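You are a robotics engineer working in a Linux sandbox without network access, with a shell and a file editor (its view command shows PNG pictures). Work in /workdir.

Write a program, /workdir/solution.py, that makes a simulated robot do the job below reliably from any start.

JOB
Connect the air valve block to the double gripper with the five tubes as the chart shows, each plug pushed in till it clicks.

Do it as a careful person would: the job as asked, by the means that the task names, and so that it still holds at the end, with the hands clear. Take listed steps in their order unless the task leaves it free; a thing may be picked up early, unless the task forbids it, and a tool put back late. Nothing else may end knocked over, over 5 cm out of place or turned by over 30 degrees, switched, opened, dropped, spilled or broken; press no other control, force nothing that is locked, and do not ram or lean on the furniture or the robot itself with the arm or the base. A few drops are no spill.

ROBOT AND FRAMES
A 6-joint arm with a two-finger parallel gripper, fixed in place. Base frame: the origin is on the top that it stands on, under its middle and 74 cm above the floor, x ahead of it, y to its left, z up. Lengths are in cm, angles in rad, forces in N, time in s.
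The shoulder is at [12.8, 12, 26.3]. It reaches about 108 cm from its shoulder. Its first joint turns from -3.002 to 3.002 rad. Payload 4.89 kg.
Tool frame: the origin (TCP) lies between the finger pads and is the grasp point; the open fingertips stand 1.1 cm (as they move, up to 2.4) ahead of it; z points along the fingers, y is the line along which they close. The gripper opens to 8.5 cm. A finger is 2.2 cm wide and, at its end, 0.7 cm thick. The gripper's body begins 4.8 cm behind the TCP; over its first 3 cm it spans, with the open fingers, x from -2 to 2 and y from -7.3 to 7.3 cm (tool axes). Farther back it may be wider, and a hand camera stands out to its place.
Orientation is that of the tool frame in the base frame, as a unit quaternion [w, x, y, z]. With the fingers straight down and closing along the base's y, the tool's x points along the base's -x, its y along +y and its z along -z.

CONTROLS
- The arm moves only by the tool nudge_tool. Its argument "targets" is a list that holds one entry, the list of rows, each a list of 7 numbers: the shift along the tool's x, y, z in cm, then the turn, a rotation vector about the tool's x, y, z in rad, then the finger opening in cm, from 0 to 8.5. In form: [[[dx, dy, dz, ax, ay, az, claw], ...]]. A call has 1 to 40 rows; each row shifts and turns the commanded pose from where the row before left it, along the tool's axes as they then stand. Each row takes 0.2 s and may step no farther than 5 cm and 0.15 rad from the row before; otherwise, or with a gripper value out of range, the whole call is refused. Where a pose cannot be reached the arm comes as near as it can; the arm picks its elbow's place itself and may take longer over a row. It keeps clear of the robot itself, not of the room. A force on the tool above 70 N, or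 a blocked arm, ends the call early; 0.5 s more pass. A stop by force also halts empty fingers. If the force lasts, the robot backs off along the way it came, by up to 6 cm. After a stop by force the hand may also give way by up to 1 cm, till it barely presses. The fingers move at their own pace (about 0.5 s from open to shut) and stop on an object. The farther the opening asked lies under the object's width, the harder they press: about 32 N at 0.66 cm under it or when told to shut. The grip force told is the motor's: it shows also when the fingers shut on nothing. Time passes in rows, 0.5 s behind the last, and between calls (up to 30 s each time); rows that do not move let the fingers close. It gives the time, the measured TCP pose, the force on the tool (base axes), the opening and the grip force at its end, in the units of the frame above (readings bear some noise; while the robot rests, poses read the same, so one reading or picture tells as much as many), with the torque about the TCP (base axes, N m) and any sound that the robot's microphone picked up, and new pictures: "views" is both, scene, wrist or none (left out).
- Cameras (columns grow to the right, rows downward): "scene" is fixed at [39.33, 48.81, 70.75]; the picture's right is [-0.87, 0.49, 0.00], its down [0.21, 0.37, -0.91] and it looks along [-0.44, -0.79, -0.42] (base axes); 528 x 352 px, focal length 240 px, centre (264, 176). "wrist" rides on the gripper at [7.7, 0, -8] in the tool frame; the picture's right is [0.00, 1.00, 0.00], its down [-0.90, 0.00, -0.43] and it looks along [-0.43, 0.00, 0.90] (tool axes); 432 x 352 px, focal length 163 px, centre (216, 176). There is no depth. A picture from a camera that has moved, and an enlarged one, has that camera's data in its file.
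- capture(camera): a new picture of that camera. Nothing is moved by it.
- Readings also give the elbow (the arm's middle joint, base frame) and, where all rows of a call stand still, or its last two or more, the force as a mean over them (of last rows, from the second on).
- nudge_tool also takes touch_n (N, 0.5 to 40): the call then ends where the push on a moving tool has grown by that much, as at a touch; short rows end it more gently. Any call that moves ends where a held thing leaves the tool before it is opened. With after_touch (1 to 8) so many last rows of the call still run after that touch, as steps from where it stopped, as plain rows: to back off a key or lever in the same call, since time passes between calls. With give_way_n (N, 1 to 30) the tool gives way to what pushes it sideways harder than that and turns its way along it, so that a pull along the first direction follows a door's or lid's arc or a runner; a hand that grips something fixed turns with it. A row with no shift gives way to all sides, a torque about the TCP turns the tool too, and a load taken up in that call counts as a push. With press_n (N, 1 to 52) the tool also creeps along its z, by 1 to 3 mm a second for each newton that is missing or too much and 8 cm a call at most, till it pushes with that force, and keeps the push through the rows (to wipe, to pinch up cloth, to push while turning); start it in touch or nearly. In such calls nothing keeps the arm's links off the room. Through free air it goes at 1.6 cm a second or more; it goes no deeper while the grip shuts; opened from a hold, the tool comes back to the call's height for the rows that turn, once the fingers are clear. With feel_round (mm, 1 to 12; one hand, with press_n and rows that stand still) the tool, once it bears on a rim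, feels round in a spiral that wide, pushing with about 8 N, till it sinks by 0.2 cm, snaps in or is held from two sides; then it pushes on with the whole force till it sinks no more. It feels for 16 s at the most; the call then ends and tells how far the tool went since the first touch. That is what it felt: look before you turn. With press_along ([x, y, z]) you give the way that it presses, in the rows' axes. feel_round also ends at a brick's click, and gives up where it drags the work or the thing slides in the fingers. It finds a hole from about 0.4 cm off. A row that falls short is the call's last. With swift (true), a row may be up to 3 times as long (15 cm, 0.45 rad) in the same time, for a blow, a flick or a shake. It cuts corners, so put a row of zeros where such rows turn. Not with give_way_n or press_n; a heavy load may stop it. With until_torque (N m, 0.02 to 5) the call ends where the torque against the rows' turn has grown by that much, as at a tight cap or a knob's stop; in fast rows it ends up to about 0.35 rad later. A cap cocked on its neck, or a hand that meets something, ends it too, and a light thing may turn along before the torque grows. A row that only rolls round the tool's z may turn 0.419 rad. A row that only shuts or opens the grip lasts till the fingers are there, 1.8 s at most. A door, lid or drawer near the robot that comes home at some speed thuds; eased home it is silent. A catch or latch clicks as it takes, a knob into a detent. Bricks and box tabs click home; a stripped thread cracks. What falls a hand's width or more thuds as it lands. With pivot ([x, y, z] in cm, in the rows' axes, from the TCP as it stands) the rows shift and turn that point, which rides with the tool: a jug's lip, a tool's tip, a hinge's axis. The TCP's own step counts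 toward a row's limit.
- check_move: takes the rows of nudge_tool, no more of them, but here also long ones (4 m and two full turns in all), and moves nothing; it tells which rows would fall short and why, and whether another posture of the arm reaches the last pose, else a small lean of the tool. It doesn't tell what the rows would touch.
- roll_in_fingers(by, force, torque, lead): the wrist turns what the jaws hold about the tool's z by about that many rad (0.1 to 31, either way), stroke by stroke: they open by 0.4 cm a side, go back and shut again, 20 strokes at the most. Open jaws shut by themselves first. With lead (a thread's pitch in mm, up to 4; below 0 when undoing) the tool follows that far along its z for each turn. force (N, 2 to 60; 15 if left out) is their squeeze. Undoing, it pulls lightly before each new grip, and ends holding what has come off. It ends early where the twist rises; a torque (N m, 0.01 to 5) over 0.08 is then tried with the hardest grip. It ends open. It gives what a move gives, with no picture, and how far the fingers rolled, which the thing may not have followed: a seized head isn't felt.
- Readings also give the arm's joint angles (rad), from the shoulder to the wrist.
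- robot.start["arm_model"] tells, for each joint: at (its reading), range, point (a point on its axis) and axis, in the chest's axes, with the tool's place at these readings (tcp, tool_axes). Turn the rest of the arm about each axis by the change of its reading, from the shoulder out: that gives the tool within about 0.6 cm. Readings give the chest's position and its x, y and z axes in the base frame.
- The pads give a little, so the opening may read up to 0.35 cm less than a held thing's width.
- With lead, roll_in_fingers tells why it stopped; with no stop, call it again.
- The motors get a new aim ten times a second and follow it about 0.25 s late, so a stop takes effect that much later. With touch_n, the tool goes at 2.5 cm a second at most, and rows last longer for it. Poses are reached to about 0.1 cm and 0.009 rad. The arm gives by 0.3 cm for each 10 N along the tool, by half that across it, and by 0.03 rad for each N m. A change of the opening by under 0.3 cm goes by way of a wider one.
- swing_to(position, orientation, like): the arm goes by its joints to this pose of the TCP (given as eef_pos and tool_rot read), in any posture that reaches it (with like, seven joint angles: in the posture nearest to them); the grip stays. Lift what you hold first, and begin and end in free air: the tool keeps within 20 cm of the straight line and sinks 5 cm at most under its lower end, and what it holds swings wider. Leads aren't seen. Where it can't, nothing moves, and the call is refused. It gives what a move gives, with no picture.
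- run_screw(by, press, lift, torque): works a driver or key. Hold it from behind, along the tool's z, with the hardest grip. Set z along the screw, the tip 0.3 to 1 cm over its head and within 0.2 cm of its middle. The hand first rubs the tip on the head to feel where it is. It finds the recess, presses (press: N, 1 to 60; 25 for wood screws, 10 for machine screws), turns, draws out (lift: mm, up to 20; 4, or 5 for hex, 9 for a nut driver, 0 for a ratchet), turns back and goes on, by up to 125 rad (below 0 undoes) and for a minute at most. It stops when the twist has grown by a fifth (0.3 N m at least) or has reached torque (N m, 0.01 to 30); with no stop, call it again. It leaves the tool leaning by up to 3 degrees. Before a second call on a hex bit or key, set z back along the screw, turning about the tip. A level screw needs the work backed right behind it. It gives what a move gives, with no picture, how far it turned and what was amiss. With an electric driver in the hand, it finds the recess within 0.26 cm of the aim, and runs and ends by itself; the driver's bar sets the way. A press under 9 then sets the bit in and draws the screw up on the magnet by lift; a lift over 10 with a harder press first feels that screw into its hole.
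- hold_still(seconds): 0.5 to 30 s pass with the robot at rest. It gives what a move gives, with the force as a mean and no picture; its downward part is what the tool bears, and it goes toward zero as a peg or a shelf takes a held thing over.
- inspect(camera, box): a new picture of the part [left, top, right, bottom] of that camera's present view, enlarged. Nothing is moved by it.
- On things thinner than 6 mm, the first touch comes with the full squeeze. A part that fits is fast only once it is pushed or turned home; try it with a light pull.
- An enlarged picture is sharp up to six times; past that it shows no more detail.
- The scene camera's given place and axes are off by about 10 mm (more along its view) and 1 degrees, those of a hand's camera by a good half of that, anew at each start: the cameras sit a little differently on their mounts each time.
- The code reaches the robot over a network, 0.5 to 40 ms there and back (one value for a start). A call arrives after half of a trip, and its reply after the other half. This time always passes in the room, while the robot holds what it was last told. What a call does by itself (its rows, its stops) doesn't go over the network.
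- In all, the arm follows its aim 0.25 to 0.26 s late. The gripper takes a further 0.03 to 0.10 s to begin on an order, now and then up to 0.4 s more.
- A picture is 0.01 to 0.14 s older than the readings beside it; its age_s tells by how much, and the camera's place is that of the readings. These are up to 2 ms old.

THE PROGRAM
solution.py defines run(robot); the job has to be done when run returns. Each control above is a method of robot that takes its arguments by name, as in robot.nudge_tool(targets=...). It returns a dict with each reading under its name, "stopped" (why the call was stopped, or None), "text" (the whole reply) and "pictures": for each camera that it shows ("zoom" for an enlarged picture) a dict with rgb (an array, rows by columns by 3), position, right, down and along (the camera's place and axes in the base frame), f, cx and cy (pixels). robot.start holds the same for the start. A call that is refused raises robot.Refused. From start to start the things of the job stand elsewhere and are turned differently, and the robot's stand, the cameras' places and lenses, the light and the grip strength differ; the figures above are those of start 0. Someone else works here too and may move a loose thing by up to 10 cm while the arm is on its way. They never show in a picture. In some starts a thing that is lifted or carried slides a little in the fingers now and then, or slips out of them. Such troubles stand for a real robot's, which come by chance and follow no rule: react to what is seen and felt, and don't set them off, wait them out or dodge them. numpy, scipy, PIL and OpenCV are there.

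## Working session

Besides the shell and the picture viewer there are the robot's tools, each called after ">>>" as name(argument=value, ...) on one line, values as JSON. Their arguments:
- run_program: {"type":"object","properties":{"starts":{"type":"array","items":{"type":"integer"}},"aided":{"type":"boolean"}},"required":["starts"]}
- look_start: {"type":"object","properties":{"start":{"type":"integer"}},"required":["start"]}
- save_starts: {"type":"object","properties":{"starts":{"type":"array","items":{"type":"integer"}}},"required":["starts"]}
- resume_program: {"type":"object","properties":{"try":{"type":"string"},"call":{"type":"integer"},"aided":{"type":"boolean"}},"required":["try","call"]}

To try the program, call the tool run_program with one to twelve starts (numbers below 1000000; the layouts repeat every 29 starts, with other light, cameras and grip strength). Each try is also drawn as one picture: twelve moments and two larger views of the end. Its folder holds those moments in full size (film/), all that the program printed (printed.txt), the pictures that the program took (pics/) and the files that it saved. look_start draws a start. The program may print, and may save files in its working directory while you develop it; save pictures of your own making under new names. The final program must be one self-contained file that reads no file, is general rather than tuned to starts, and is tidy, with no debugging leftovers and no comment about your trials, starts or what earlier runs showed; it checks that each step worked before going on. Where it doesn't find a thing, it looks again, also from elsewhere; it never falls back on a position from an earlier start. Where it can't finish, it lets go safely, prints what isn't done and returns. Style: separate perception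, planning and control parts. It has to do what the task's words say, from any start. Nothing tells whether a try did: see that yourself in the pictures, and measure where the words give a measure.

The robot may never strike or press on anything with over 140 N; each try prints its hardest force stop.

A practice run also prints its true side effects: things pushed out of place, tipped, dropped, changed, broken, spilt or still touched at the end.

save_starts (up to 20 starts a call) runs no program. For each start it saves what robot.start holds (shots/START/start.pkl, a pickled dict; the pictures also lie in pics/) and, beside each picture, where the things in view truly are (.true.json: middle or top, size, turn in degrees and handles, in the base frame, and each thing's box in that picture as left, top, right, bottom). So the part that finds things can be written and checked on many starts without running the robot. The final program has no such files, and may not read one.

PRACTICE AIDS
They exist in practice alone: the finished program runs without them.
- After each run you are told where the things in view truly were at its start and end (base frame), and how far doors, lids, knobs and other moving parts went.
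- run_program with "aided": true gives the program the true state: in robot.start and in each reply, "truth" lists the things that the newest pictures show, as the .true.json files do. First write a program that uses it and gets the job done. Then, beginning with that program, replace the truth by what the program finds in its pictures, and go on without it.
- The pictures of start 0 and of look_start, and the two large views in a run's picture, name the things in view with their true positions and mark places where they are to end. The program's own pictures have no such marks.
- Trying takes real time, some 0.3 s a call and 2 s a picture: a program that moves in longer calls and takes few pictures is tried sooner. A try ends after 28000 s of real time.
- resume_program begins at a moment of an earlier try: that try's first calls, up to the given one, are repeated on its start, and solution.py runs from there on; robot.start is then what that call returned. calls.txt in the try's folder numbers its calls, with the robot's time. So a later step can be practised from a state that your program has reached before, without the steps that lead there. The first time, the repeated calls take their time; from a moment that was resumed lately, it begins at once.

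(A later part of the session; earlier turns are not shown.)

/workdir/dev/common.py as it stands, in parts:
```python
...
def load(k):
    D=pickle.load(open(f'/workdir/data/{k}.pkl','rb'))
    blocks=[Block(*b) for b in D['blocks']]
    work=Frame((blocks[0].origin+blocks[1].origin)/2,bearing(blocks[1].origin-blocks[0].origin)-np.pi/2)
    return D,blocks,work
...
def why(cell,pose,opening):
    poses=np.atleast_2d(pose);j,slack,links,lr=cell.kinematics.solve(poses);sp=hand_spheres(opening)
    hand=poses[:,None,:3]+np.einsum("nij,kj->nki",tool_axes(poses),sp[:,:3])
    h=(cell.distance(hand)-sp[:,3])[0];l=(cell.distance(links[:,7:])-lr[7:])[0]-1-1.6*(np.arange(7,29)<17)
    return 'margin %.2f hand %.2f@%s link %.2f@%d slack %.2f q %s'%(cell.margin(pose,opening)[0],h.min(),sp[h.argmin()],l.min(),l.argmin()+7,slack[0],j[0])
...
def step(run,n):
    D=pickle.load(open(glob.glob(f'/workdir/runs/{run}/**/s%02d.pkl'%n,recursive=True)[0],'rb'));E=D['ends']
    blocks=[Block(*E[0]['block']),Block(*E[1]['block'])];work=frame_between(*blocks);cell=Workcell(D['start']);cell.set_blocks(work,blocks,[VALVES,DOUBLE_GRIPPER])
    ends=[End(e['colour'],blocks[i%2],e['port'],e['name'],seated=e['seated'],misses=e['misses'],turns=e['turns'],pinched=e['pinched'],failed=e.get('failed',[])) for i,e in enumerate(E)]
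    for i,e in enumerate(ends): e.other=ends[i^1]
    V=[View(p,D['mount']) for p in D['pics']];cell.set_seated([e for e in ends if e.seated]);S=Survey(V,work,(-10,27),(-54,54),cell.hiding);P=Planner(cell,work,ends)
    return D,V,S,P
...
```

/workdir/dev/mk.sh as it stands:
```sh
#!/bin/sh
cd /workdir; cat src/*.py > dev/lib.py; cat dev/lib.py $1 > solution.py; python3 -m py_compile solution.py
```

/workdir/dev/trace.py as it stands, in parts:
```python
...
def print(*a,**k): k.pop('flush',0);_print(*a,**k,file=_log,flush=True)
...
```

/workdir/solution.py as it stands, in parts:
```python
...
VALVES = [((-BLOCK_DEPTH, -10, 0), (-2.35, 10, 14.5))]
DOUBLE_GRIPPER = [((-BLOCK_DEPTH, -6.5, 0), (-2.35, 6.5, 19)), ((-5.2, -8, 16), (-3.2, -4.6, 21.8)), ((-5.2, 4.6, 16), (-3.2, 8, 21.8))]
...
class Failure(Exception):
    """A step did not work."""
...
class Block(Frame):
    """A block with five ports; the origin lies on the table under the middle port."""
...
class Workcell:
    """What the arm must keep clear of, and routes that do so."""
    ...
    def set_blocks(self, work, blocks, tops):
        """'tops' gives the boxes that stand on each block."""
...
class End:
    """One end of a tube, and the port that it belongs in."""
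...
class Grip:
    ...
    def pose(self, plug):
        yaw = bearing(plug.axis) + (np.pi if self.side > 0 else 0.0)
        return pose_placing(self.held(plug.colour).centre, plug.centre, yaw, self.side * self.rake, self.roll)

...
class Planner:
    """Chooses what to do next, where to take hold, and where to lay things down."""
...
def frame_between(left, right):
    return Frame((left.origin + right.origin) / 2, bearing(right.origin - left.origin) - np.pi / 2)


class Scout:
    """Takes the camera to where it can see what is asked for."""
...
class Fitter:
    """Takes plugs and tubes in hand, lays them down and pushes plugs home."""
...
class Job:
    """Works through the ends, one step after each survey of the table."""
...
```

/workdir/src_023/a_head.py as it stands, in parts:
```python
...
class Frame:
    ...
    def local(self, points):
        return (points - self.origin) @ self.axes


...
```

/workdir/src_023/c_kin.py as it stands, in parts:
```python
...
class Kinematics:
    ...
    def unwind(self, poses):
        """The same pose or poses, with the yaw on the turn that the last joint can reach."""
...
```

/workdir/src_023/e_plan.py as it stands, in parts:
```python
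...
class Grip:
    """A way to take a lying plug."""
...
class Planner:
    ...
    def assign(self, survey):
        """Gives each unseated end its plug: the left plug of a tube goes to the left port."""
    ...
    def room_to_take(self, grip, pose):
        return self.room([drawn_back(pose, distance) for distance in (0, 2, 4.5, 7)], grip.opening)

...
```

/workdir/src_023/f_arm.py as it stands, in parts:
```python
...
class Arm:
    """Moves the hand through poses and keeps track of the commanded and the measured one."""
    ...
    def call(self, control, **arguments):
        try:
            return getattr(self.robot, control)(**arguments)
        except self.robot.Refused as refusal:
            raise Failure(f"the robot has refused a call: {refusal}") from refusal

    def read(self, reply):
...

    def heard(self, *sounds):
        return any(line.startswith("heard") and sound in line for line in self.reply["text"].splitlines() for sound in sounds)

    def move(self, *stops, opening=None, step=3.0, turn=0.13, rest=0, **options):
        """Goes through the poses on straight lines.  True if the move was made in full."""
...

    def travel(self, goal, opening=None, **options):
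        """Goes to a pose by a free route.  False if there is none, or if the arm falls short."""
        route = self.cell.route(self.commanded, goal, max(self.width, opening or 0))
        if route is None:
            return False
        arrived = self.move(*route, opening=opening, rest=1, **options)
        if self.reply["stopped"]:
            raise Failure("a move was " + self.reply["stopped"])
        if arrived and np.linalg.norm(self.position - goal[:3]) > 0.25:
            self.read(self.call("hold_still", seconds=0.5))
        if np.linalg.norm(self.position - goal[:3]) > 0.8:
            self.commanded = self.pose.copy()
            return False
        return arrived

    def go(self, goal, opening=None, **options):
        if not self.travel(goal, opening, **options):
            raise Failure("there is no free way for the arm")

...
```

View /workdir/dev/o.png

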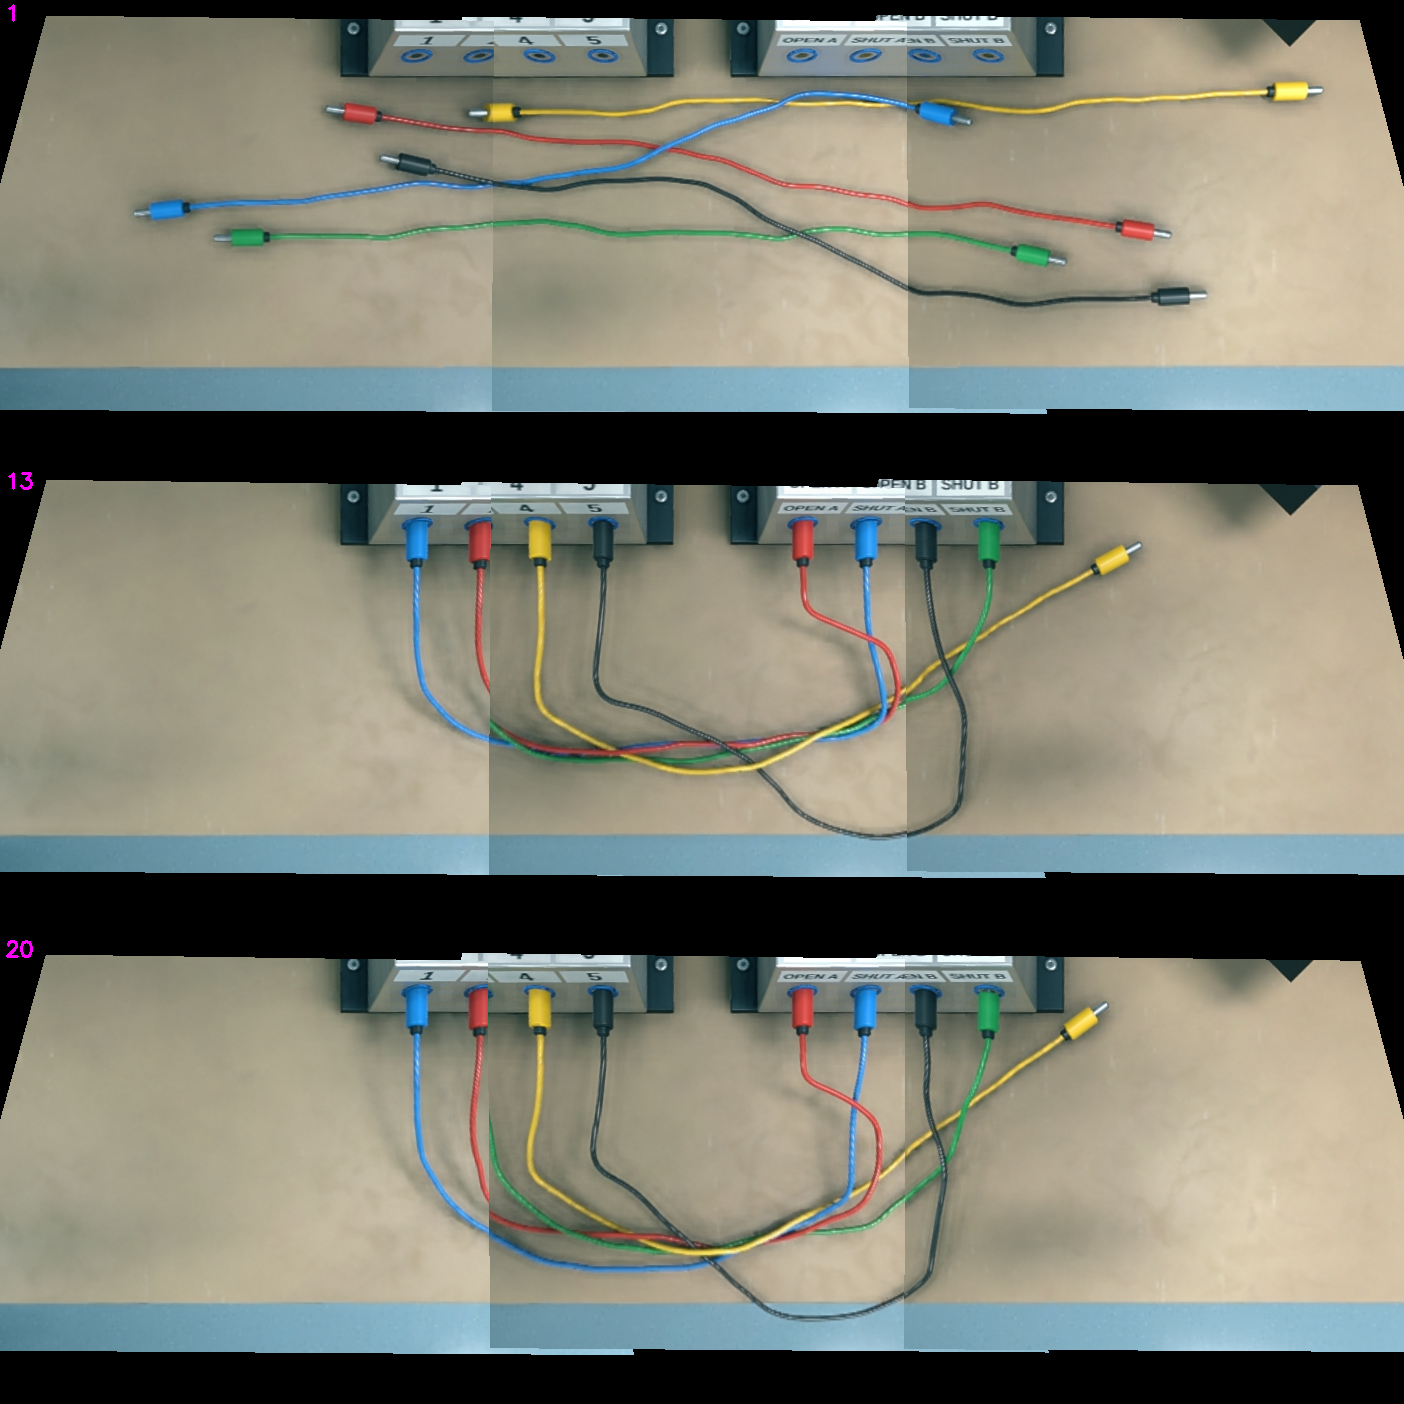

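```bash
cd /workdir; cat dev/hook_x.py | head -40; cat dev/common.py; ls runs/023_start71 runs/023_start71/* | head -60; cat src/c_kin.py
```

```text
import pickle,time
CHART={'blue':(0,1),'red':(1,0),'green':(2,4),'yellow':(3,2),'black':(4,3)}
def hiding(blocks):
    return [b for k in blocks for b in ((k,(-6.5,-10.9,0),(.2,10.9,8.4)),(k,(-6.5,-12.7,0),(.45,12.7,.6)),(k,(-6.2,-10,0),(-2.4,10,21)))]
class X:
    def __init__(s,robot):
        np.set_printoptions(precision=2,suppress=True,linewidth=200)
        s.robot=robot;s.cell=cell=Workcell(robot.start);s.arm=arm=Arm(robot,cell)
        T=[t for t in robot.start['truth'] if 'air tube' in t['name']]
        c=np.mean([t['centre'] for t in T],0)*[1,1,0]
        E=np.array([p for t in T for p in np.array(t['corners'])-t['centre']])[:,:2];d=np.linalg.svd(E)[2][0]
        ang=bearing(d)+np.pi/2
        if heading(ang)@(c-cell.kinematics.base)<0: ang-=np.pi
        work=Frame(c-11*heading(ang),wrap(ang));cell.set_guess(work)
        blocks=[]
        for k in (-15,15):
            s.goview(work.point(27,k*.7,25),work.point(0,k,4.75),sides=(-1,1))
            v=arm.look(work.point(0,[k-19,k+19],4.75))
            for b in map(block_at,rows_of_ports(v,work)):
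                if all(np.linalg.norm(b.origin-o.origin)>10 for o in blocks): blocks.append(b)
        blocks.sort(key=lambda b:b.origin@work.along)
        work=Frame((blocks[0].origin+blocks[1].origin)/2,bearing(blocks[1].origin-blocks[0].origin)-np.pi/2)
        cell.set_blocks(work,blocks,[(10,22),(10,22)]);cal=[]
        for k,side,o,a,z in ((0,1,14,7,19),(1,1,13,-8,17),(1,-1,17,4,19),(0,-1,12,-3,15)):
            b=blocks[k]
            if s.goview(b.point(o,a,z),b.point(0,0,4.75),sides=(side,)): cal.append(arm.look(b.point([0,0,0,0],[-11.5,11.5,-11.5,11.5],[2,2,9,9])).picture)
        blocks,arm.mount,e=adjust(cal,blocks);s.blocks=blocks
        s.work=work=Frame((blocks[0].origin+blocks[1].origin)/2,bearing(blocks[1].origin-blocks[0].origin)-np.pi/2)
        cell.set_blocks(work,blocks,[(10,14.5),(8,22)]);print(blocks)
    def goview(s,eye,target,opening=None,**k):
        for pose in s.cell.view_poses(eye,target,**k):
            if s.arm.travel(pose,opening): return True
        print('no view',eye,target);return False
    def survey(s,stations=(-32,0,32)):
        work=s.work;views=[]
        for a in stations:
            if s.goview(work.point(12,a,32),work.point(12,a,0),facing=work.angle+np.pi):
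                views.append(s.arm.look(work.point([-4,26,-4,26],[a-19,a-19,a+19,a+19],0)))
        return Survey(views,work,(-6,27),(-52,52),hiding(s.blocks))
import sys,pickle,time,glob;sys.path.insert(0,'/workdir/dev')
from lib import *
from PIL import Image
np.set_printoptions(precision=2,suppress=True,linewidth=200)
def load(k):
    D=pickle.load(open(f'/workdir/data/{k}.pkl','rb'))
    blocks=[Block(*b) for b in D['blocks']]
    work=Frame((blocks[0].origin+blocks[1].origin)/2,bearing(blocks[1].origin-blocks[0].origin)-np.pi/2)
    return D,blocks,work
def tile(ims,cols,out='/workdir/dev/o.png'):
    ims=[np.clip(i,0,255).astype(np.uint8) for i in ims]
    ims=[np.stack([i]*3,-1) if i.ndim==2 else i for i in ims]
    h=max(i.shape[0] for i in ims);w=max(i.shape[1] for i in ims)
    S=np.zeros((h*((len(ims)+cols-1)//cols),w*cols,3),np.uint8)
    for k,i in enumerate(ims): S[k//cols*h:k//cols*h+i.shape[0],k%cols*w:k%cols*w+i.shape[1]]=i
    Image.fromarray(S).save(out)
def draw(view,plug,im=None,col=(0,255,255)):
    im=view.rgb.copy() if im is None else im
    F=plug_axes(plug.centre,plug.axis,view.eye);P,_=plug_outline(F@(view.eye-plug.centre))
    for u in view.pixel(plug.centre+P@F): cv2.circle(im,tuple(int(q) for q in np.round((u-.5)*4)),4,col,-1,shift=2)
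    return im
def loadpic(f):
    import json
    j=json.load(open(f.replace('.png','.json')));j['rgb']=np.array(Image.open(f).convert('RGB'));return j
def drawbox(v,im,frame,low,high,col=(255,0,255)):
    C=np.array(list(itertools.product(*zip(low,high))),float)
    for a,b in itertools.combinations(C,2):
        if (a!=b).sum()==1:
            P=frame.point(*(a+np.linspace(0,1,20)[:,None]*(b-a)).T);P=P[(P-v.eye)@v.axes[:,2]>1]
            if len(P)>1: cv2.polylines(im,[np.clip(v.pixel(P),-3000,3000).astype(np.int32)],False,col,1)
def why(cell,pose,opening):
    poses=np.atleast_2d(pose);j,slack,links,lr=cell.kinematics.solve(poses);sp=hand_spheres(opening)
    hand=poses[:,None,:3]+np.einsum("nij,kj->nki",tool_axes(poses),sp[:,:3])
    h=(cell.distance(hand)-sp[:,3])[0];l=(cell.distance(links[:,7:])-lr[7:])[0]-1-1.6*(np.arange(7,29)<17)
    return 'margin %.2f hand %.2f@%s link %.2f@%d slack %.2f q %s'%(cell.margin(pose,opening)[0],h.min(),sp[h.argmin()],l.min(),l.argmin()+7,slack[0],j[0])
def setup(k):
    D,blocks,work=load(k);cell=Workcell(D['start']);cell.set_blocks(work,blocks,[VALVES,DOUBLE_GRIPPER]);return D,blocks,work,cell
CHART={'blue':(0,1),'red':(1,0),'green':(2,4),'yellow':(3,2),'black':(4,3)}
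def mkends(blocks):
    ends=[]
    for c,ns in CHART.items():
        pair=[End(c,b,b.ports()[n],f'{c}{k}') for k,(b,n) in enumerate(zip(blocks,ns))];pair[0].other,pair[1].other=pair[1],pair[0];ends+=pair
    return ends
PAL=dict(red=(255,0,0),green=(0,200,0),blue=(0,80,255),yellow=(255,255,0),black=(0,0,0))
def paint(S):
    M=np.where(S.seen[...,None],np.where(S.inland[...,None]>0,200,140),100)*np.ones(3)
    for c in COLOURS: M=M+(np.array(PAL[c])-M)*S.shares[c][...,None]
    return M.astype(np.uint8).copy()
def arrow(M,S,a,b,col=(255,0,255),w=2):
    r,q=S.cells(np.array([a,b]));cv2.arrowedLine(M,(q[0],r[0]),(q[1],r[1]),col,w)

def step(run,n):
    D=pickle.load(open(glob.glob(f'/workdir/runs/{run}/**/s%02d.pkl'%n,recursive=True)[0],'rb'));E=D['ends']
    blocks=[Block(*E[0]['block']),Block(*E[1]['block'])];work=frame_between(*blocks);cell=Workcell(D['start']);cell.set_blocks(work,blocks,[VALVES,DOUBLE_GRIPPER])
    ends=[End(e['colour'],blocks[i%2],e['port'],e['name'],seated=e['seated'],misses=e['misses'],turns=e['turns'],pinched=e['pinched'],failed=e.get('failed',[])) for i,e in enumerate(E)]
    for i,e in enumerate(ends): e.other=ends[i^1]
    V=[View(p,D['mount']) for p in D['pics']];cell.set_seated([e for e in ends if e.seated]);S=Survey(V,work,(-10,27),(-54,54),cell.hiding);P=Planner(cell,work,ends)
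    return D,V,S,P
def ortho(V,work,sc=7,outs=(-6,30)):
    g=work.point(*np.meshgrid(np.arange(*outs,1/sc),np.arange(-54,54,1/sc),indexing='ij'),.4);im=np.zeros((*g.shape[:2],3));near=np.full(g.shape[:2],1e9)
    for v in V:
        d=np.where(v.sees(g)&(v.sample(g,v.unhidden([]))>.99),np.linalg.norm(g-v.eye,axis=2),1e10);b=d<near;im[b]=v.sample(g)[b];near[b]=d[b]
    return im.astype(np.uint8)
runs/023_start71/calls.txt
runs/023_start71/film.png
runs/023_start71/h03.pkl
runs/023_start71/h04.pkl
runs/023_start71/h06.pkl
runs/023_start71/h07.pkl
runs/023_start71/h08.pkl
runs/023_start71/h09.pkl
runs/023_start71/h10.pkl
runs/023_start71/h11.pkl
runs/023_start71/h12.pkl
runs/023_start71/printed.txt
runs/023_start71/s01.pkl
runs/023_start71/s02.pkl
runs/023_start71/s03.pkl
runs/023_start71/s04.pkl
runs/023_start71/s05.pkl
runs/023_start71/s06.pkl
runs/023_start71/s07.pkl
runs/023_start71/s08.pkl
runs/023_start71/s09.pkl
runs/023_start71/s10.pkl
runs/023_start71/s11.pkl
runs/023_start71/s12.pkl
runs/023_start71/s13.pkl
runs/023_start71/s14.pkl
runs/023_start71/s15.pkl
runs/023_start71/s16.pkl
runs/023_start71/s17.pkl
runs/023_start71/s18.pkl
runs/023_start71/s19.pkl
runs/023_start71/s20.pkl
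runs/023_start71/solution.py
runs/023_start71/trace.txt

runs/023_start71:
calls.txt
film
film.png
h03.pkl
h04.pkl
h06.pkl
h07.pkl
h08.pkl
h09.pkl
h10.pkl
h11.pkl
h12.pkl
pics
printed.txt
s01.pkl
s02.pkl
s03.pkl
s04.pkl
s05.pkl
s06.pkl
s07.pkl
s08.pkl
s09.pkl
s10.pkl


# ----------------------------------------------------------------------------- planning

class Kinematics:
    """Closed-form joint angles and link places of the arm, elbow up."""

    def __init__(self, start):
        model = start["arm_model"]
        chest, axes = np.array(start["chest position"]), np.array(start["chest axes"])
        points = chest + np.array(model["point"]) @ axes
        across = np.array(model["axis"][1]) @ axes
        forward = np.cross(across, UP)
        self.base = points[0]
        _, shoulder, _, elbow, knuckle, wrist, _ = (points - self.base) @ np.column_stack([forward, across, UP])
        self.sides = shoulder[1], elbow[1], wrist[1]
        self.upper = np.linalg.norm(elbow[::2])
        self.fore = np.linalg.norm((knuckle - elbow)[::2])
        bend = np.array(model["axis"][5]) @ axes
        tool_z = np.array(model["tool_axes"][2]) @ axes
        tcp = chest + np.array(model["tcp"]) @ axes
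        self.hand = (tcp - points[5]) @ tool_z
        self.wrist = abs((tcp - points[5]) @ bend)
        self.limits = np.array(model["range"])[[0, 1, 3, 4, 5, 6]]

    def solve(self, poses):
        """For an array of poses: joint angles, slack to the nearest limit, and spheres round the links."""
        axes = tool_axes(poses)
        tool_x, tool_z = axes[:, :, 0], axes[:, :, 2]
        centre = poses[:, :3] - self.hand * tool_z - self.base
        radius = np.hypot(centre[:, 0], centre[:, 1])
        swing = np.arctan2(centre[:, 1], centre[:, 0]) - np.arcsin(np.minimum(self.sides[2] / radius, 1))
        forward = np.column_stack([np.cos(swing), np.sin(swing), 0 * swing])
        across = np.cross(UP, forward)
        bend = np.cross(across, tool_z)
        sine = np.linalg.norm(bend, axis=1)
        bend /= sine[:, None]
        knuckle = centre + self.wrist * bend
        ahead, height = (knuckle * forward).sum(1), knuckle[:, 2]
        span = np.hypot(ahead, height)
        fold = np.arccos(np.clip((span ** 2 - self.upper ** 2 - self.fore ** 2) / (2 * self.upper * self.fore), -1, 1))
        lift = np.arctan2(ahead, height) - np.arctan2(self.fore * np.sin(fold), self.upper + self.fore * np.cos(fold))
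        pitch = lift + fold - np.arctan2(-(bend * forward).sum(1), -bend[:, 2]) + np.pi / 2
        joints = np.column_stack([
            swing, lift, fold, wrap(pitch - np.pi / 2) + np.pi / 2, np.arctan2(sine, (across * tool_z).sum(1)),
            np.arctan2((np.cross(bend, tool_x) * tool_z).sum(1), (bend * tool_x).sum(1))])
        slack = np.minimum(joints - self.limits[:, 0], self.limits[:, 1] - joints).min(1)
        slack = np.min([slack, fold - 0.2, 2.75 - fold, sine - 0.3, (radius - self.sides[2] - 3) / 10], axis=0)

        elbow = self.upper * (np.sin(lift)[:, None] * forward + np.cos(lift)[:, None] * UP)
        near = knuckle + (self.sides[1] - self.sides[2]) * across
        links = [(self.sides[0] * across, elbow + self.sides[0] * across, 6.0, 7),
                 (elbow + self.sides[1] * across, near, 4.3, 10),
                 (near - 1.5 * across, knuckle, 4.3, 4),
                 (knuckle + 1.5 * bend, centre, 4.3, 4),
                 (centre - 1.5 * tool_z, centre + 10 * tool_z, 4.4, 4)]
        centres = [a + share * (b - a) for a, b, _, count in links for share in np.linspace(0, 1, count)]
        radii = [size for _, _, size, count in links for _ in range(count)]
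        return joints, slack, np.stack(centres, 1) + self.base, np.array(radii)

    def unwind(self, poses):
        """The same pose or poses, with the yaw on the turn that the last joint can reach."""
        poses = np.array(poses, float)
        rows = poses.reshape(-1, 6)
        joints = self.solve(rows)[0]
        rows[:, 3] += 2 * np.pi * np.round((joints[:, 0] - joints[:, 5] - rows[:, 3]) / (2 * np.pi))
        return poses


def hand_spheres(opening):
    """Rows of (x, y, z, radius) in the tool frame that cover the fingers, the gripper and its camera."""
    tip, inner = tip_reach(opening), opening / 2
    knuckle = np.array([5.7 + 0.075 * opening, -6.4 - 0.25 * opening])
    joint = np.array([inner + 2.5, tip - 5.1])
    finger = [(0.73, inner + 0.37, tip - back, 0.37) for back in (0.37, 1.2, 2.0)]
    finger += [(0.6, inner + 0.9, tip - 2.7, 0.6), (0.65, inner + 1.3, tip - 3.9, 0.7)]
    finger += [(0.6, *(joint + share * (knuckle - joint)), 0.75) for share in (0, 0.33, 0.67, 1)]
    finger += [(1.0, inner * 0.7 + 0.8, -3.4, 1.0)]
    spheres = [(sx * x, sy * y, z, r) for x, y, z, r in finger for sx in (-1, 1) for sy in (-1, 1)]
    spheres += [(0, y, -6.6, 2.0) for y in (-2.3, 0, 2.3)] + [(0, 0, -10.4, 4.0), (0, 0, -13, 4.3)]
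    spheres += [(-3.9, 0, -8.2, 1.8), (-3.9, 0, -10.4, 1.8), (8.3, 0, -9.3, 2.5), (5.4, 0, -10.8, 1.6)]
    return np.array(spheres)
```

```bash
cd /workdir; grep -H -B3 SHORT runs/023_*/trace.txt | cut -c1-230; grep -H "close_on" runs/023_*/trace.txt | awk -F'F ' '{print $2}' | tr -d '[]' | awk '{print int($3+0.5)}' | sort -n | uniq -c
```

```text
runs/023_start59/trace.txt-(-1.40 11N)(-1.39 -3N)(-1.40 -6N)(-1.38 -9N)[398 759s] stands_pull  -> True w 1.36 F [-3.2 -2.1 -1.5]
runs/023_start59/trace.txt-[398 759s] push_home  -> True w 1.36 F [-3.2 -2.1 -1.5]
runs/023_start59/trace.txt-== step 12 [409 773s] yellow1 @[10.01 41.37] 1.40 connect | unseen []
runs/023_start59/trace.txt:   SHORT [-0.55  0.13 -0.75  0.   -0.   -0.01] [ 0.08  0.   -0.11] [-0.555, 0.105, 0.0, 2.471, 2.505, 1.628, -0.553]
--
runs/023_start63/trace.txt-== step 10 [356 690s] red1 @[14.67 33.18] 1.57 connect | unseen []
runs/023_start63/trace.txt-   grasp red1 @[14.7  33.17] 1.58 G(1 0.62 -0.1 0.42 2.0) [14.93 31.81  2.85 -1.56  0.62 -0.1 ]
runs/023_start63/trace.txt-[368 712s] close_on  -> None w 1.38 F [ 0.09 -0.11  0.07]
runs/023_start63/trace.txt:   SHORT [-0.61  0.15 -0.53  0.    0.   -0.01] [-0.18  0.1  -0.13] [-1.011, 0.454, 0.0, 2.026, 2.122, 2.093, -0.913]
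--
runs/023_start74/trace.txt-(-0.76 4N)(-0.90 8N)(-0.97 11N)     [272]  heard: snap
runs/023_start74/trace.txt-(-1.30 9N)(-1.29 -3N)(-1.31 -8N)[275 528s] stands_pull  -> True w 1.31 F [0.4 1.  1.9]
runs/023_start74/trace.txt-[275 528s] push_home  -> True w 1.31 F [0.4 1.  1.9]
runs/023_start74/trace.txt:   SHORT [-0.5   0.02 -0.69 -0.    0.   -0.  ] [ 0.06 -0.03 -0.14] [-0.571, -0.002, 0.0, 2.145, 2.063, 1.625, -0.567]
--
runs/023_start90/trace.txt-(-0.73 3N)(-0.84 7N)(-0.95 10N)(-1.24 9N)     [310]  heard: snap
runs/023_start90/trace.txt-(-1.40 10N)(-1.40 -0N)(-1.40 -4N)(-1.40 -7N)[314 619s] stands_pull  -> True w 1.35 F [-4.7  5.6  1.9]
runs/023_start90/trace.txt-[314 619s] push_home  -> True w 1.35 F [-4.7  5.6  1.9]
runs/023_start90/trace.txt:   SHORT [-0.37  0.58 -0.52  0.    0.01  0.  ] [0.19 0.34 0.12] [-1.033, 0.218, 0.0, 1.897, 2.065, 1.656, -1.033]
    132 0
      8 1
      1 2
      5 3
      2 4
      1 6
      1 7
      1 8
      1 9
      1 11
```

```bash
cd /workdir; python3 - <<'E'
import re
p='src/f_arm.py';s=open(p).read()
old=s[s.index('    def travel('):s.index('    def go(')]
new='''    def travel(self, goal, opening=None, **options):
        """Goes to a pose by a free route.  False if there is none, or if the arm falls short."""
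        route = self.cell.route(self.commanded, goal, max(self.width, opening or 0))
        if route is None:
            return False
        arrived = self.move(*route, opening=opening, rest=1, **options)
        if arrived and self.distance_to(goal) > 0.25:
            self.read(self.call("hold_still", seconds=0.5))
            if self.distance_to(goal) > 0.25:
                self.commanded = self.pose.copy()
                arrived = self.distance_to(goal) < 1.5 and self.move(goal, rest=2, **options)
        if self.reply["stopped"]:
            raise Failure("a move was " + self.reply["stopped"])
        return arrived and self.distance_to(goal) < 0.8

'''
s=s.replace(old,new)
s=s.replace('''    def heard(self''','''    def distance_to(self, pose):
        return np.linalg.norm(self.position - pose[:3])

    def heard(self''')
open(p,'w').write(s)
E
cat > dev/resume.py <<'E'

# ---- resume hook
import glob
_RUN,_N='RUNNAME',STEPN
class _Start:
    def __init__(s,r,start): s.r=r;s.start=start;s.Refused=r.Refused
    def __getattr__(s,n): return getattr(s.r,n)
def _jinit(self,robot):
    D=pickle.loads(_DATA);E=D['ends']
    blocks=[Block(*E[0]['block']),Block(*E[1]['block'])];work=frame_between(*blocks)
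    self.arm=arm=Arm(_Start(robot,D['start']),Workcell(D['start']));arm.mount=D['mount']
    arm.cell.set_blocks(work,blocks,[VALVES,DOUBLE_GRIPPER])
    arm.read(robot.hold_still(seconds=0.5));print('offset at resume',arm.pose-D['pose']);arm.commanded=arm.pose.copy()
    ends=[End(e['colour'],blocks[i%2],e['port'],e['name'],seated=e['seated'],misses=e['misses'],turns=e['turns'],pinched=e['pinched'],failed=e.get('failed',[])) for i,e in enumerate(E)]
    for i,e in enumerate(ends): e.other=ends[i^1]
    self.scout=Scout(arm);self.scout.work=work;self.ends=ends
    self.planner=Planner(arm.cell,work,ends);self.fitter=Fitter(arm,self.scout,self.planner)
Job.__init__=_jinit
_m0=Arm.move
def _m1(s,*a,**k):
    f=s.force.copy();p=s.position.copy();r=_m0(s,*a,**k)
    if s.reply['stopped']: print('   STOP from',f,'moved',s.position-p,'now',s.force,'w',s.width,'\n',s.reply['text'][:900])
    return r
Arm.move=_m1
E
cat > dev/mkres.py <<'E'
import sys,glob,os,pickle,base64,zlib
run,n=sys.argv[1],int(sys.argv[2])
D=pickle.load(open(glob.glob(f'/workdir/runs/{run}/**/s%02d.pkl'%n,recursive=True)[0],'rb'));D.pop('pics');print('call',D['call'])
blob=base64.b64encode(zlib.compress(pickle.dumps(D))).decode()
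t=open('/workdir/dev/trace.py').read()+open('/workdir/dev/resume.py').read().replace('RUNNAME',run).replace('STEPN',str(n))+"\nimport base64,zlib\n_DATA=zlib.decompress(base64.b64decode('%s'))\n"%blob
if len(sys.argv)>3: t+='Job.MOST_STEPS=%s\n'%sys.argv[3]
open('/workdir/dev/_hook.py','w').write(t);os.system('sh /workdir/dev/mk.sh dev/_hook.py')
E
python3 dev/mkres.py 023_start71 13 1; ls -la solution.py; sed -n '400,409p' runs/023_start71/calls.txt; for r in runs/023_*; do grep -c hold_still $r/calls.txt; done | xargs
```

```text
call 407
-rw-r--r-- 1 agent agent 932854 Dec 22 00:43 solution.py
400 840.0 s hold_still
401 840.0 s inspect
402 842.9 s nudge_tool
403 843.9 s hold_still
404 843.9 s inspect
405 846.9 s nudge_tool
406 847.9 s hold_still
407 847.9 s inspect
408 858.2 s nudge_tool
409 859.2 s hold_still
42 34 32 54 35 44 25 47 62 51 43 54
```

>>> resume_program(try="023_start71", call=406, aided=true)

```text
start 71: the program ran to its end; ended at 888 s after 26 calls; force stops 0; side effects: none; picture: runs/024_start71/film.png
truly, at the start (base frame, cm): blue air tube middle [57.2, -20.8, 0.4]; blue tube plug middle [33.7, -2.0, 0.7], turned -152.0 degrees; red air tube middle [47.4, -9.8, 0.3]; red tube plug middle [65.8, -34.4, 0.7], turned -144.0 degrees; red tube plug middle [29.2, 15.0, 0.7], turned 34.0 degrees; green air tube middle [56.6, -12.2, 0.3]; green tube plug middle [78.6, -33.7, 0.7], turned 46.0 degrees; green tube plug middle [36.3, 10.7, 0.7], turned -148.0 degrees; yellow air tube middle [35.8, -5.6, 0.3]; yellow tube plug middle [58.1, -26.7, 0.7], turned 46.0 degrees; yellow tube plug middle [13.5, 15.6, 0.7], turned -134.0 degrees; black air tube middle [48.7, -3.8, 0.4]; black tube plug middle [65.6, -28.8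, 0.7], turned 40.0 degrees; black tube plug middle [30.8, 20.4, 0.7], turned -132.0 degrees
truly, at the end (base frame, cm): blue air tube middle [54.7, -13.1, 1.1]; blue tube plug middle [75.0, -33.4, 0.7], turned -135.0 degrees; blue tube plug middle [37.8, -9.1, 4.8], turned -42.0 degrees; red air tube middle [58.0, -12.1, 0.9]; red tube plug middle [83.7, -25.4, 0.7], turned -113.0 degrees; red tube plug middle [40.0, -10.1, 0.7], turned -174.0 degrees; green air tube middle [53.4, -9.8, 1.2]; green tube plug middle [75.6, -30.5, 0.7], turned -135.0 degrees; green tube plug middle [29.0, -0.1, 4.8], turned 132.0 degrees; yellow air tube middle [48.2, -6.0, 1.0]; yellow tube plug middle [53.2, -24.2, 4.8], turned 124.0 degrees; yellow tube plug middle [22.7, 5.7, 0.7], turned 64.0 degrees; black air tube middle [46.1, 1.6, 1.1]; black tube plug middle [50.1, -21.4, 4.8], turned -48.0 degrees; black tube plug middle [28.8, 26.2, 0.7], turned 35.0 degrees
END seated 9 steps 1 calls 26 pics 5 clock 888.2 real 41
```

```bash
cd /workdir; cat runs/024_start71/trace.txt | cut -c1-400; cat runs/024_start71/printed.txt | tail
```

```text
offset at resume [-0.21  1.11  4.   -0.01 -0.   -0.05]
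== step 1 [9 852s] yellow1 @[ 0.99 31.65] 1.75 move | unseen []
   grasp yellow1 @[ 0.93 31.55] 1.86 G(1 0.20 -0.5 0.07 2.0) [ 2.31 31.15  2.88 -1.28  0.2  -0.5 ]
     [15] stopped in row 6: the force on the tool changed by as much as was asked; the commanded pos
   STOP from [ 1.4 -0.3  1.1] moved [-0.45 -0.78 -1.48] now [-0.1 -0.2  0.1] w 1.99 
 clock: 872.1
eef_pos: [24.49, 6.33, 2.99]
tool_rot: [-0.156, 0.258, 0.93, -0.212]
force: [-0.1, -0.2, 0.1]
torque: [-0.01, 0.03, -0.02]
grip_width: 1.99
grasp_force: 0.0
joint angles: [0.019, 0.311, 0.0, 2.667, 2.536, 1.883, 0.632]
elbow: [19.02, 0.92, 66.88]
joints allow a turn about the tool's z of: [2.269, -3.665]
chest position: [-0.0, 0.0, 26.31]
chest axes: [[1.0, 0.0, 0.0], [0.0, 1.0, 0.0], [0.0, 0.0, 1.0]]
stopped in row 6: the force on the tool changed by as much as was asked; the commanded pose now lies on the row's line, as far along as the tool got
[19 876s] close_on  -> None w 1.12 F [2.41 1.65 8.82]
[19 876s] laying_pose  -> [ 5.2  32.22  2.89 -1.57  0.2  -0.49] 
     [20] stopped in row 1: the force on the tool changed by as much as was asked; the commanded pos
   STOP from [0.54 2.87 8.82] moved [0.09 0.09 0.33] now [-0.2 -0.1  4.3] w 0.0 
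 clock: 879.8
eef_pos: [24.71, 6.44, 3.34]
tool_rot: [-0.155, 0.257, 0.929, -0.215]
force: [-0.2, -0.1, 4.3]
torque: [-0.04, 0.05, 0.04]
grip_width: 0.0
grasp_force: 27.7
joint angles: [0.028, 0.297, 0.0, 2.658, 2.513, 1.885, 0.639]
elbow: [18.37, 1.15, 67.0]
joints allow a turn about the tool's z of: [2.269, -3.665]
chest position: [-0.0, 0.0, 26.31]
chest axes: [[1.0, 0.0, 0.0], [0.0, 1.0, 0.0], [0.0, 0.0, 1.0]]
stopped in row 1: the force on the tool changed by as much as was asked; the commanded pose now lies on the row's line, as far along as the tool got
Trying again: lifting was cut short.
Not done: the yellow tube is not connected to port 3 of the gripper.
END seated 9 steps 1 calls 26 pics 5 clock 888.2 real 41
```

View /workdir/runs/024_start71/film.png

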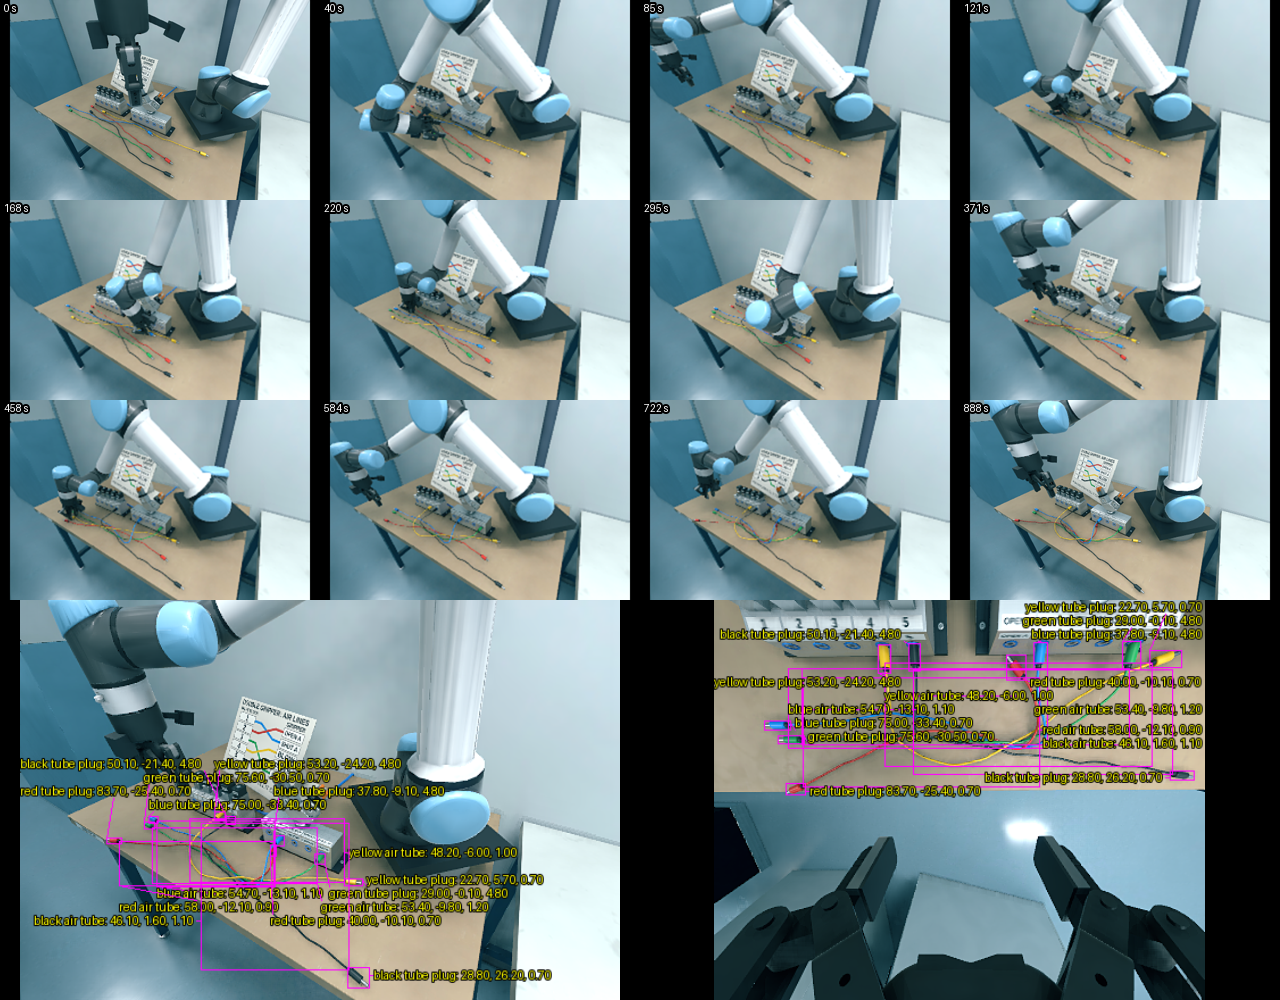

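```bash
cd /workdir; python3 - <<'E'
import glob,re,collections
S=collections.defaultdict(list)
for f in sorted(glob.glob('runs/02[0-3]_*/trace.txt')):
    for part in open(f).read().split('== step ')[1:]:
        g=re.findall(r'grasp .*G\((\S+) (\S+) (\S+) (\S+) ([\d.]+)( \w+)?\)',part)
        if not g: continue
        g=g[-1];w=re.search(r'close_on  -> None w (\S+) F \[(.*?)\]',part)
        fail=re.search(r'Trying again: (.{0,34})',part)
        S[(abs(float(g[2])),g[3],g[5])].append((f[5:16],g[0],g[1],w and w.group(1),w and round(float(w.group(2).split()[2])),fail and fail.group(1)))
for k in sorted(S):
    v=S[k];print(k,len(v),'fails',sum(bool(x[5]) for x in v))
    for x in v:
        if x[5] or k[0]>=.4 or (k[0]>=.3): print('     ',*x)
E
cat > dev/t34.py <<'E'
from common import *
D,V,S,P=step('023_start71',13);P.assign(S);e=[e for e in P.ends if not e.seated][0];w=P.work
print('base',w.local(P.cell.kinematics.base),w.local(e.plug.centre))
for side in (1,-1):
  for rake in (0,.25,-.25,.5,-.5,.62):
    for roll,depth in ((0,.55),(.2*-side,.33),(.3*-side,.26)):
        g=Grip(side,rake,0,roll,depth,2.0);p=P.cell.kinematics.unwind(g.pose(e.plug))
        print(side,rake,roll,'%.2f'%P.room_to_take(g,p)[0],why(P.cell,p,2.0)[:150])
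E
sh dev/mk.sh; cd dev; python3 t34.py
```

```text
(0.0, '0.24', '') 4 fails 0
(0.0, '0.40', ' COLLAR') 4 fails 0
(0.0, '0.40', ' STEM') 1 fails 0
(0.0, '0.55', '') 314 fails 12
      021_start16 -1 0.25 None None there is no free way for the arm.
      021_start16 1 0.25 None None there is no free way for the arm.
      022_start30 -1 0.25 None None the fingers have met something on 
      022_start36 -1 0.25 None None there is no free way for the arm.
      022_start36 -1 0.45 None None there is no free way for the arm.
      022_start36 -1 0.25 None None there is no free way for the arm.
      022_start36 -1 0.45 None None there is no free way for the arm.
      022_start36 -1 0.25 None None there is no free way for the arm.
      022_start47 1 0.62 None None the fingers have met something on 
      022_start61 1 0.62 0.00 0 the fingers have not shut on the b
      022_start61 -1 0.25 1.06 1 lifting was cut short.
      022_start61 -1 0.50 0.43 0 the fingers have not shut on the b
(0.1, '0.40', '') 14 fails 1
      021_start16 -1 0.25 None None there is no free way for the arm.
(0.1, '0.42', '') 59 fails 4
      022_start43 1 0.62 1.37 0 the plug has not clicked into port
      022_start61 -1 0.25 None None the fingers have met something on 
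      022_start61 -1 0.50 0.37 0 the fingers have not shut on the b
      023_start63 1 0.62 1.38 0 there is no free way for the arm.
(0.2, '0.33', '') 53 fails 2
      023_start73 1 -0.50 None None the fingers have met something on 
      023_start73 -1 -0.50 None None the fingers have met something on 
(0.3, '0.26', '') 31 fails 1
      021_start0/ -1 0.20 1.37 1 None
      021_start30 -1 0.20 1.32 3 None
      021_start32 1 0.20 1.36 4 None
      021_start32 1 -0.20 1.40 3 None
      021_start35 -1 0.00 1.37 3 None
      021_start37 1 0.20 1.37 2 None
      021_start43 1 0.00 1.34 2 None
      021_start46 -1 0.20 1.33 3 None
      022_start12 1 0.62 1.36 4 None
      022_start30 -1 0.25 1.32 3 None
      022_start33 -1 0.25 1.39 4 None
      022_start35 1 0.62 1.37 4 None
      022_start36 -1 0.25 1.31 2 None
      022_start36 -1 0.25 1.32 4 None
      022_start39 -1 0.25 1.34 5 None
      022_start42 1 0.62 1.31 6 None
      022_start61 1 0.62 1.35 2 None
      022_start77 1 0.62 1.29 6 None
      022_start77 1 0.62 1.35 5 None
      023_start59 -1 0.00 1.32 0 None
      023_start63 -1 -0.50 1.36 3 None
      023_start63 1 0.62 1.30 6 None
      023_start65 1 -0.50 1.38 7 lifting was cut short.
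      023_start65 -1 0.25 1.35 3 None
      023_start65 1 0.62 1.32 0 None
      023_start66 -1 0.45 1.36 1 None
      023_start71 1 0.25 1.36 0 None
      023_start73 1 -0.50 1.34 4 None
      023_start74 -1 0.25 1.37 0 None
      023_start75 -1 0.25 1.39 2 None
      023_start75 -1 0.25 1.34 3 None
(0.4, '0.16', '') 10 fails 2
      021_start13 -1 0.00 1.35 4 None
      021_start37 1 0.20 0.00 9 the fingers have not shut on the b
      021_start43 1 0.20 1.32 5 None
      021_start43 1 -0.20 1.32 4 None
      021_start46 -1 -0.20 1.32 5 a move was cut short: stopped in r
      021_start48 -1 0.20 1.33 2 None
      021_start5/ 1 -0.20 1.32 6 None
      021_start5/ -1 0.00 1.40 4 None
      021_start5/ -1 -0.20 1.31 3 None
      022_start47 1 0.20 1.31 6 None
(0.4, '0.20', ' COLLAR') 7 fails 1
      022_start30 -1 0.00 0.85 3 there is no place to lay the plug 
      022_start42 -1 0.00 0.82 2 None
      022_start43 1 0.00 0.84 1 None
      022_start43 -1 0.00 0.83 1 None
      023_start58 -1 0.00 0.82 11 None
      023_start63 1 -0.25 0.84 0 None
      023_start71 -1 0.00 0.85 0 None
(0.4, '0.20', ' STEM') 4 fails 0
      022_start35 1 0.25 0.60 1 None
      022_start42 1 0.25 0.59 0 None
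      022_start47 -1 0.00 0.57 0 None
      023_start66 1 0.25 0.61 0 None
(0.5, '0.07', '') 11 fails 7
      021_start13 1 0.00 1.31 8 None
      021_start13 1 0.20 1.28 10 lifting was cut short: stopped in 
      021_start13 -1 0.20 1.29 10 lifting was cut short: stopped in 
      021_start16 -1 0.20 1.32 5 None
      021_start35 1 0.20 1.25 7 None
      021_start37 1 0.20 1.22 9 lifting was cut short: stopped in 
      021_start37 -1 0.20 1.24 7 lifting was cut short: stopped in 
      021_start43 -1 -0.20 1.29 5 None
      021_start48 -1 0.20 1.23 3 lifting was cut short: stopped in 
      023_start71 1 0.20 1.18 9 lifting was cut short.
      023_start71 -1 0.20 1.28 8 lifting was cut short.
base [-15.29  39.75  26.31] [ 1.18 31.55  0.67]
1 0 0 -39.14 margin -39.14 hand -0.86@[ 8.3  0.  -9.3  2.5] link 1.76@12 slack -0.39 q [-0.49  1.4   3.14  4.55  1.57 -0.23]
1 0 -0.2 -21.63 margin -21.63 hand -0.87@[ 8.3  0.  -9.3  2.5] link 5.10@28 slack -0.24 q [-0.14  0.5   2.99  3.47  1.77  0.13]
1 0 -0.3 -12.82 margin -12.82 hand -1.05@[ 8.3  0.  -9.3  2.5] link 5.05@16 slack -0.17 q [-0.    0.43  2.92  3.27  1.86  0.27]
1 0.25 0 -9.95 margin -9.95 hand 0.36@[-0.6  -5.07 -5.51  0.75] link 2.69@27 slack -0.14 q [-0.42  0.22  2.89  2.86  1.61 -0.15]
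1 0.25 -0.2 -5.00 margin -5.00 hand 1.32@[-0.6  -5.07 -5.51  0.75] link 2.37@16 slack -0.07 q [-0.18  0.24  2.82  2.78  1.74  0.13]
1 0.25 -0.3 -2.70 margin -2.70 hand 1.88@[-0.6  -5.07 -5.51  0.75] link 1.74@16 slack -0.02 q [-0.07  0.26  2.77  2.72  1.81  0.26]
1 -0.25 0 -63.86 margin -63.86 hand -3.01@[ 8.3  0.  -9.3  2.5] link -10.29@12 slack -1.24 q [-0.93 -2.9   2.93  0.22  1.42 -0.65]
1 -0.25 -0.2 -39.61 margin -35.73 hand -2.97@[ 8.3  0.  -9.3  2.5] link -5.64@10 slack -0.61 q [-0.08  2.56  3.14 -0.36  1.81  0.14]
1 -0.25 -0.3 -28.32 margin -27.70 hand -3.13@[ 8.3  0.  -9.3  2.5] link 2.13@28 slack -0.29 q [0.11 1.19 3.04 4.37 1.94 0.31]
1 0.5 0 -1.19 margin -1.19 hand -1.19@[-0.6  -5.07 -5.51  0.75] link 0.49@16 slack 0.05 q [-0.38  0.26  2.7   2.47  1.63 -0.1 ]
1 0.5 -0.2 -0.31 margin -0.31 hand -0.31@[-0.6  -5.07 -5.51  0.75] link 0.00@16 slack 0.10 q [-0.21  0.29  2.65  2.42  1.72  0.14]
1 0.5 -0.3 -0.08 margin -0.08 hand 0.58@[-0.6  -5.07 -5.51  0.75] link -0.08@16 slack 0.14 q [-0.13  0.31  2.61  2.38  1.77  0.26]
1 -0.5 0 -87.95 margin -87.95 hand -5.75@[ 8.3  0.  -9.3  2.5] link -10.99@12 slack -1.72 q [-0.51 -3.38  2.88 -0.02  1.45 -0.22]
1 -0.5 -0.2 -111.30 margin -111.30 hand -4.56@[ 8.3  0.  -9.3  2.5] link -6.31@9 slack -2.19 q [ 0.04 -3.85  2.99 -0.42  1.89  0.18]
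1 -0.5 -0.3 -38.37 margin -38.37 hand -3.93@[ 8.3  0.  -9.3  2.5] link -0.65@28 slack -0.26 q [ 0.28  1.94  3.01 -1.02  2.06  0.38]
1 0.62 0 -1.39 margin -1.39 hand -1.39@[-0.6  -5.07 -5.51  0.75] link -0.44@16 slack 0.13 q [-0.37  0.32  2.62  2.32  1.63 -0.09]
1 0.62 -0.2 -0.50 margin -0.50 hand -0.19@[-0.6  -5.07 -5.51  0.75] link -0.50@16 slack 0.18 q [-0.23  0.34  2.57  2.28  1.71  0.15]
1 0.62 -0.3 -0.20 margin -0.20 hand 0.48@[-0.6  -5.07 -5.51  0.75] link -0.20@16 slack 0.21 q [-0.16  0.37  2.54  2.25  1.75  0.26]
-1 0 0 -39.14 margin -39.14 hand 1.92@[-3.9  0.  -8.2  1.8] link 1.76@12 slack -0.39 q [-0.49  1.4   3.14  4.55  1.57  2.91]
-1 0 0.2 -21.63 margin -21.63 hand 2.33@[0.73 1.37 2.03 0.37] link 5.10@28 slack -0.24 q [-0.14  0.5   2.99  3.47  1.77 -3.02]
-1 0 0.3 -12.82 margin -12.82 hand 2.40@[0.73 1.37 2.03 0.37] link 5.05@16 slack -0.17 q [-0.    0.43  2.92  3.27  1.86 -2.87]
-1 0.25 0 -9.95 margin -9.95 hand 0.36@[ 0.6   5.07 -5.51  0.75] link 2.69@27 slack -0.14 q [-0.42  0.22  2.89  2.86  1.61  2.99]
-1 0.25 0.2 -5.00 margin -5.00 hand 1.32@[ 0.6   5.07 -5.51  0.75] link 2.37@16 slack -0.07 q [-0.18  0.24  2.82  2.78  1.74 -3.01]
-1 0.25 0.3 -2.70 margin -2.70 hand 1.88@[ 0.6   5.07 -5.51  0.75] link 1.74@16 slack -0.02 q [-0.07  0.26  2.77  2.72  1.81 -2.88]
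-1 -0.25 0 -63.86 margin -63.86 hand -0.54@[-3.9  0.  -8.2  1.8] link -10.29@12 slack -1.24 q [-0.93 -2.9   2.93  0.22  1.42  2.49]
-1 -0.25 0.2 -39.61 margin -35.73 hand -0.07@[-3.9  0.  -8.2  1.8] link -5.64@10 slack -0.61 q [-0.08  2.56  3.14 -0.36  1.81 -3.01]
-1 -0.25 0.3 -28.32 margin -27.70 hand 0.17@[-3.9  0.  -8.2  1.8] link 2.13@28 slack -0.29 q [ 0.11  1.19  3.04  4.37  1.94 -2.83]
-1 0.5 0 -1.19 margin -1.19 hand -1.19@[ 0.6   5.07 -5.51  0.75] link 0.49@16 slack 0.02 q [-0.38  0.26  2.7   2.47  1.63  3.04]
-1 0.5 0.2 -0.31 margin -0.31 hand -0.31@[ 0.6   5.07 -5.51  0.75] link 0.00@16 slack 0.05 q [-0.21  0.29  2.65  2.42  1.72 -3.  ]
-1 0.5 0.3 -0.08 margin -0.08 hand 0.58@[ 0.6   5.07 -5.51  0.75] link -0.08@16 slack 0.14 q [-0.13  0.31  2.61  2.38  1.77 -2.88]
-1 -0.5 0 -87.95 margin -87.95 hand -2.58@[-3.9  0.  -8.2  1.8] link -10.99@12 slack -1.72 q [-0.51 -3.38  2.88 -0.02  1.45  2.92]
-1 -0.5 0.2 -111.30 margin -111.30 hand -2.18@[-3.9  0.  -8.2  1.8] link -6.31@9 slack -2.19 q [ 0.04 -3.85  2.99 -0.42  1.89 -2.96]
-1 -0.5 0.3 -38.37 margin -38.37 hand -2.11@[ -3.9   0.  -10.4   1.8] link -0.65@28 slack -0.26 q [ 0.28  1.94  3.01 -1.02  2.06 -2.76]
-1 0.62 0 -1.76 margin -1.76 hand -1.39@[ 0.6   5.07 -5.51  0.75] link -0.44@16 slack -0.00 q [-0.37  0.32  2.62  2.32  1.63  3.05]
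-1 0.62 0.2 -0.50 margin -0.50 hand -0.19@[ 0.6   5.07 -5.51  0.75] link -0.50@16 slack 0.06 q [-0.23  0.34  2.57  2.28  1.71 -2.99]
-1 0.62 0.3 -0.20 margin -0.20 hand 0.48@[ 0.6   5.07 -5.51  0.75] link -0.20@16 slack 0.18 q [-0.16  0.37  2.54  2.25  1.75 -2.88]
```

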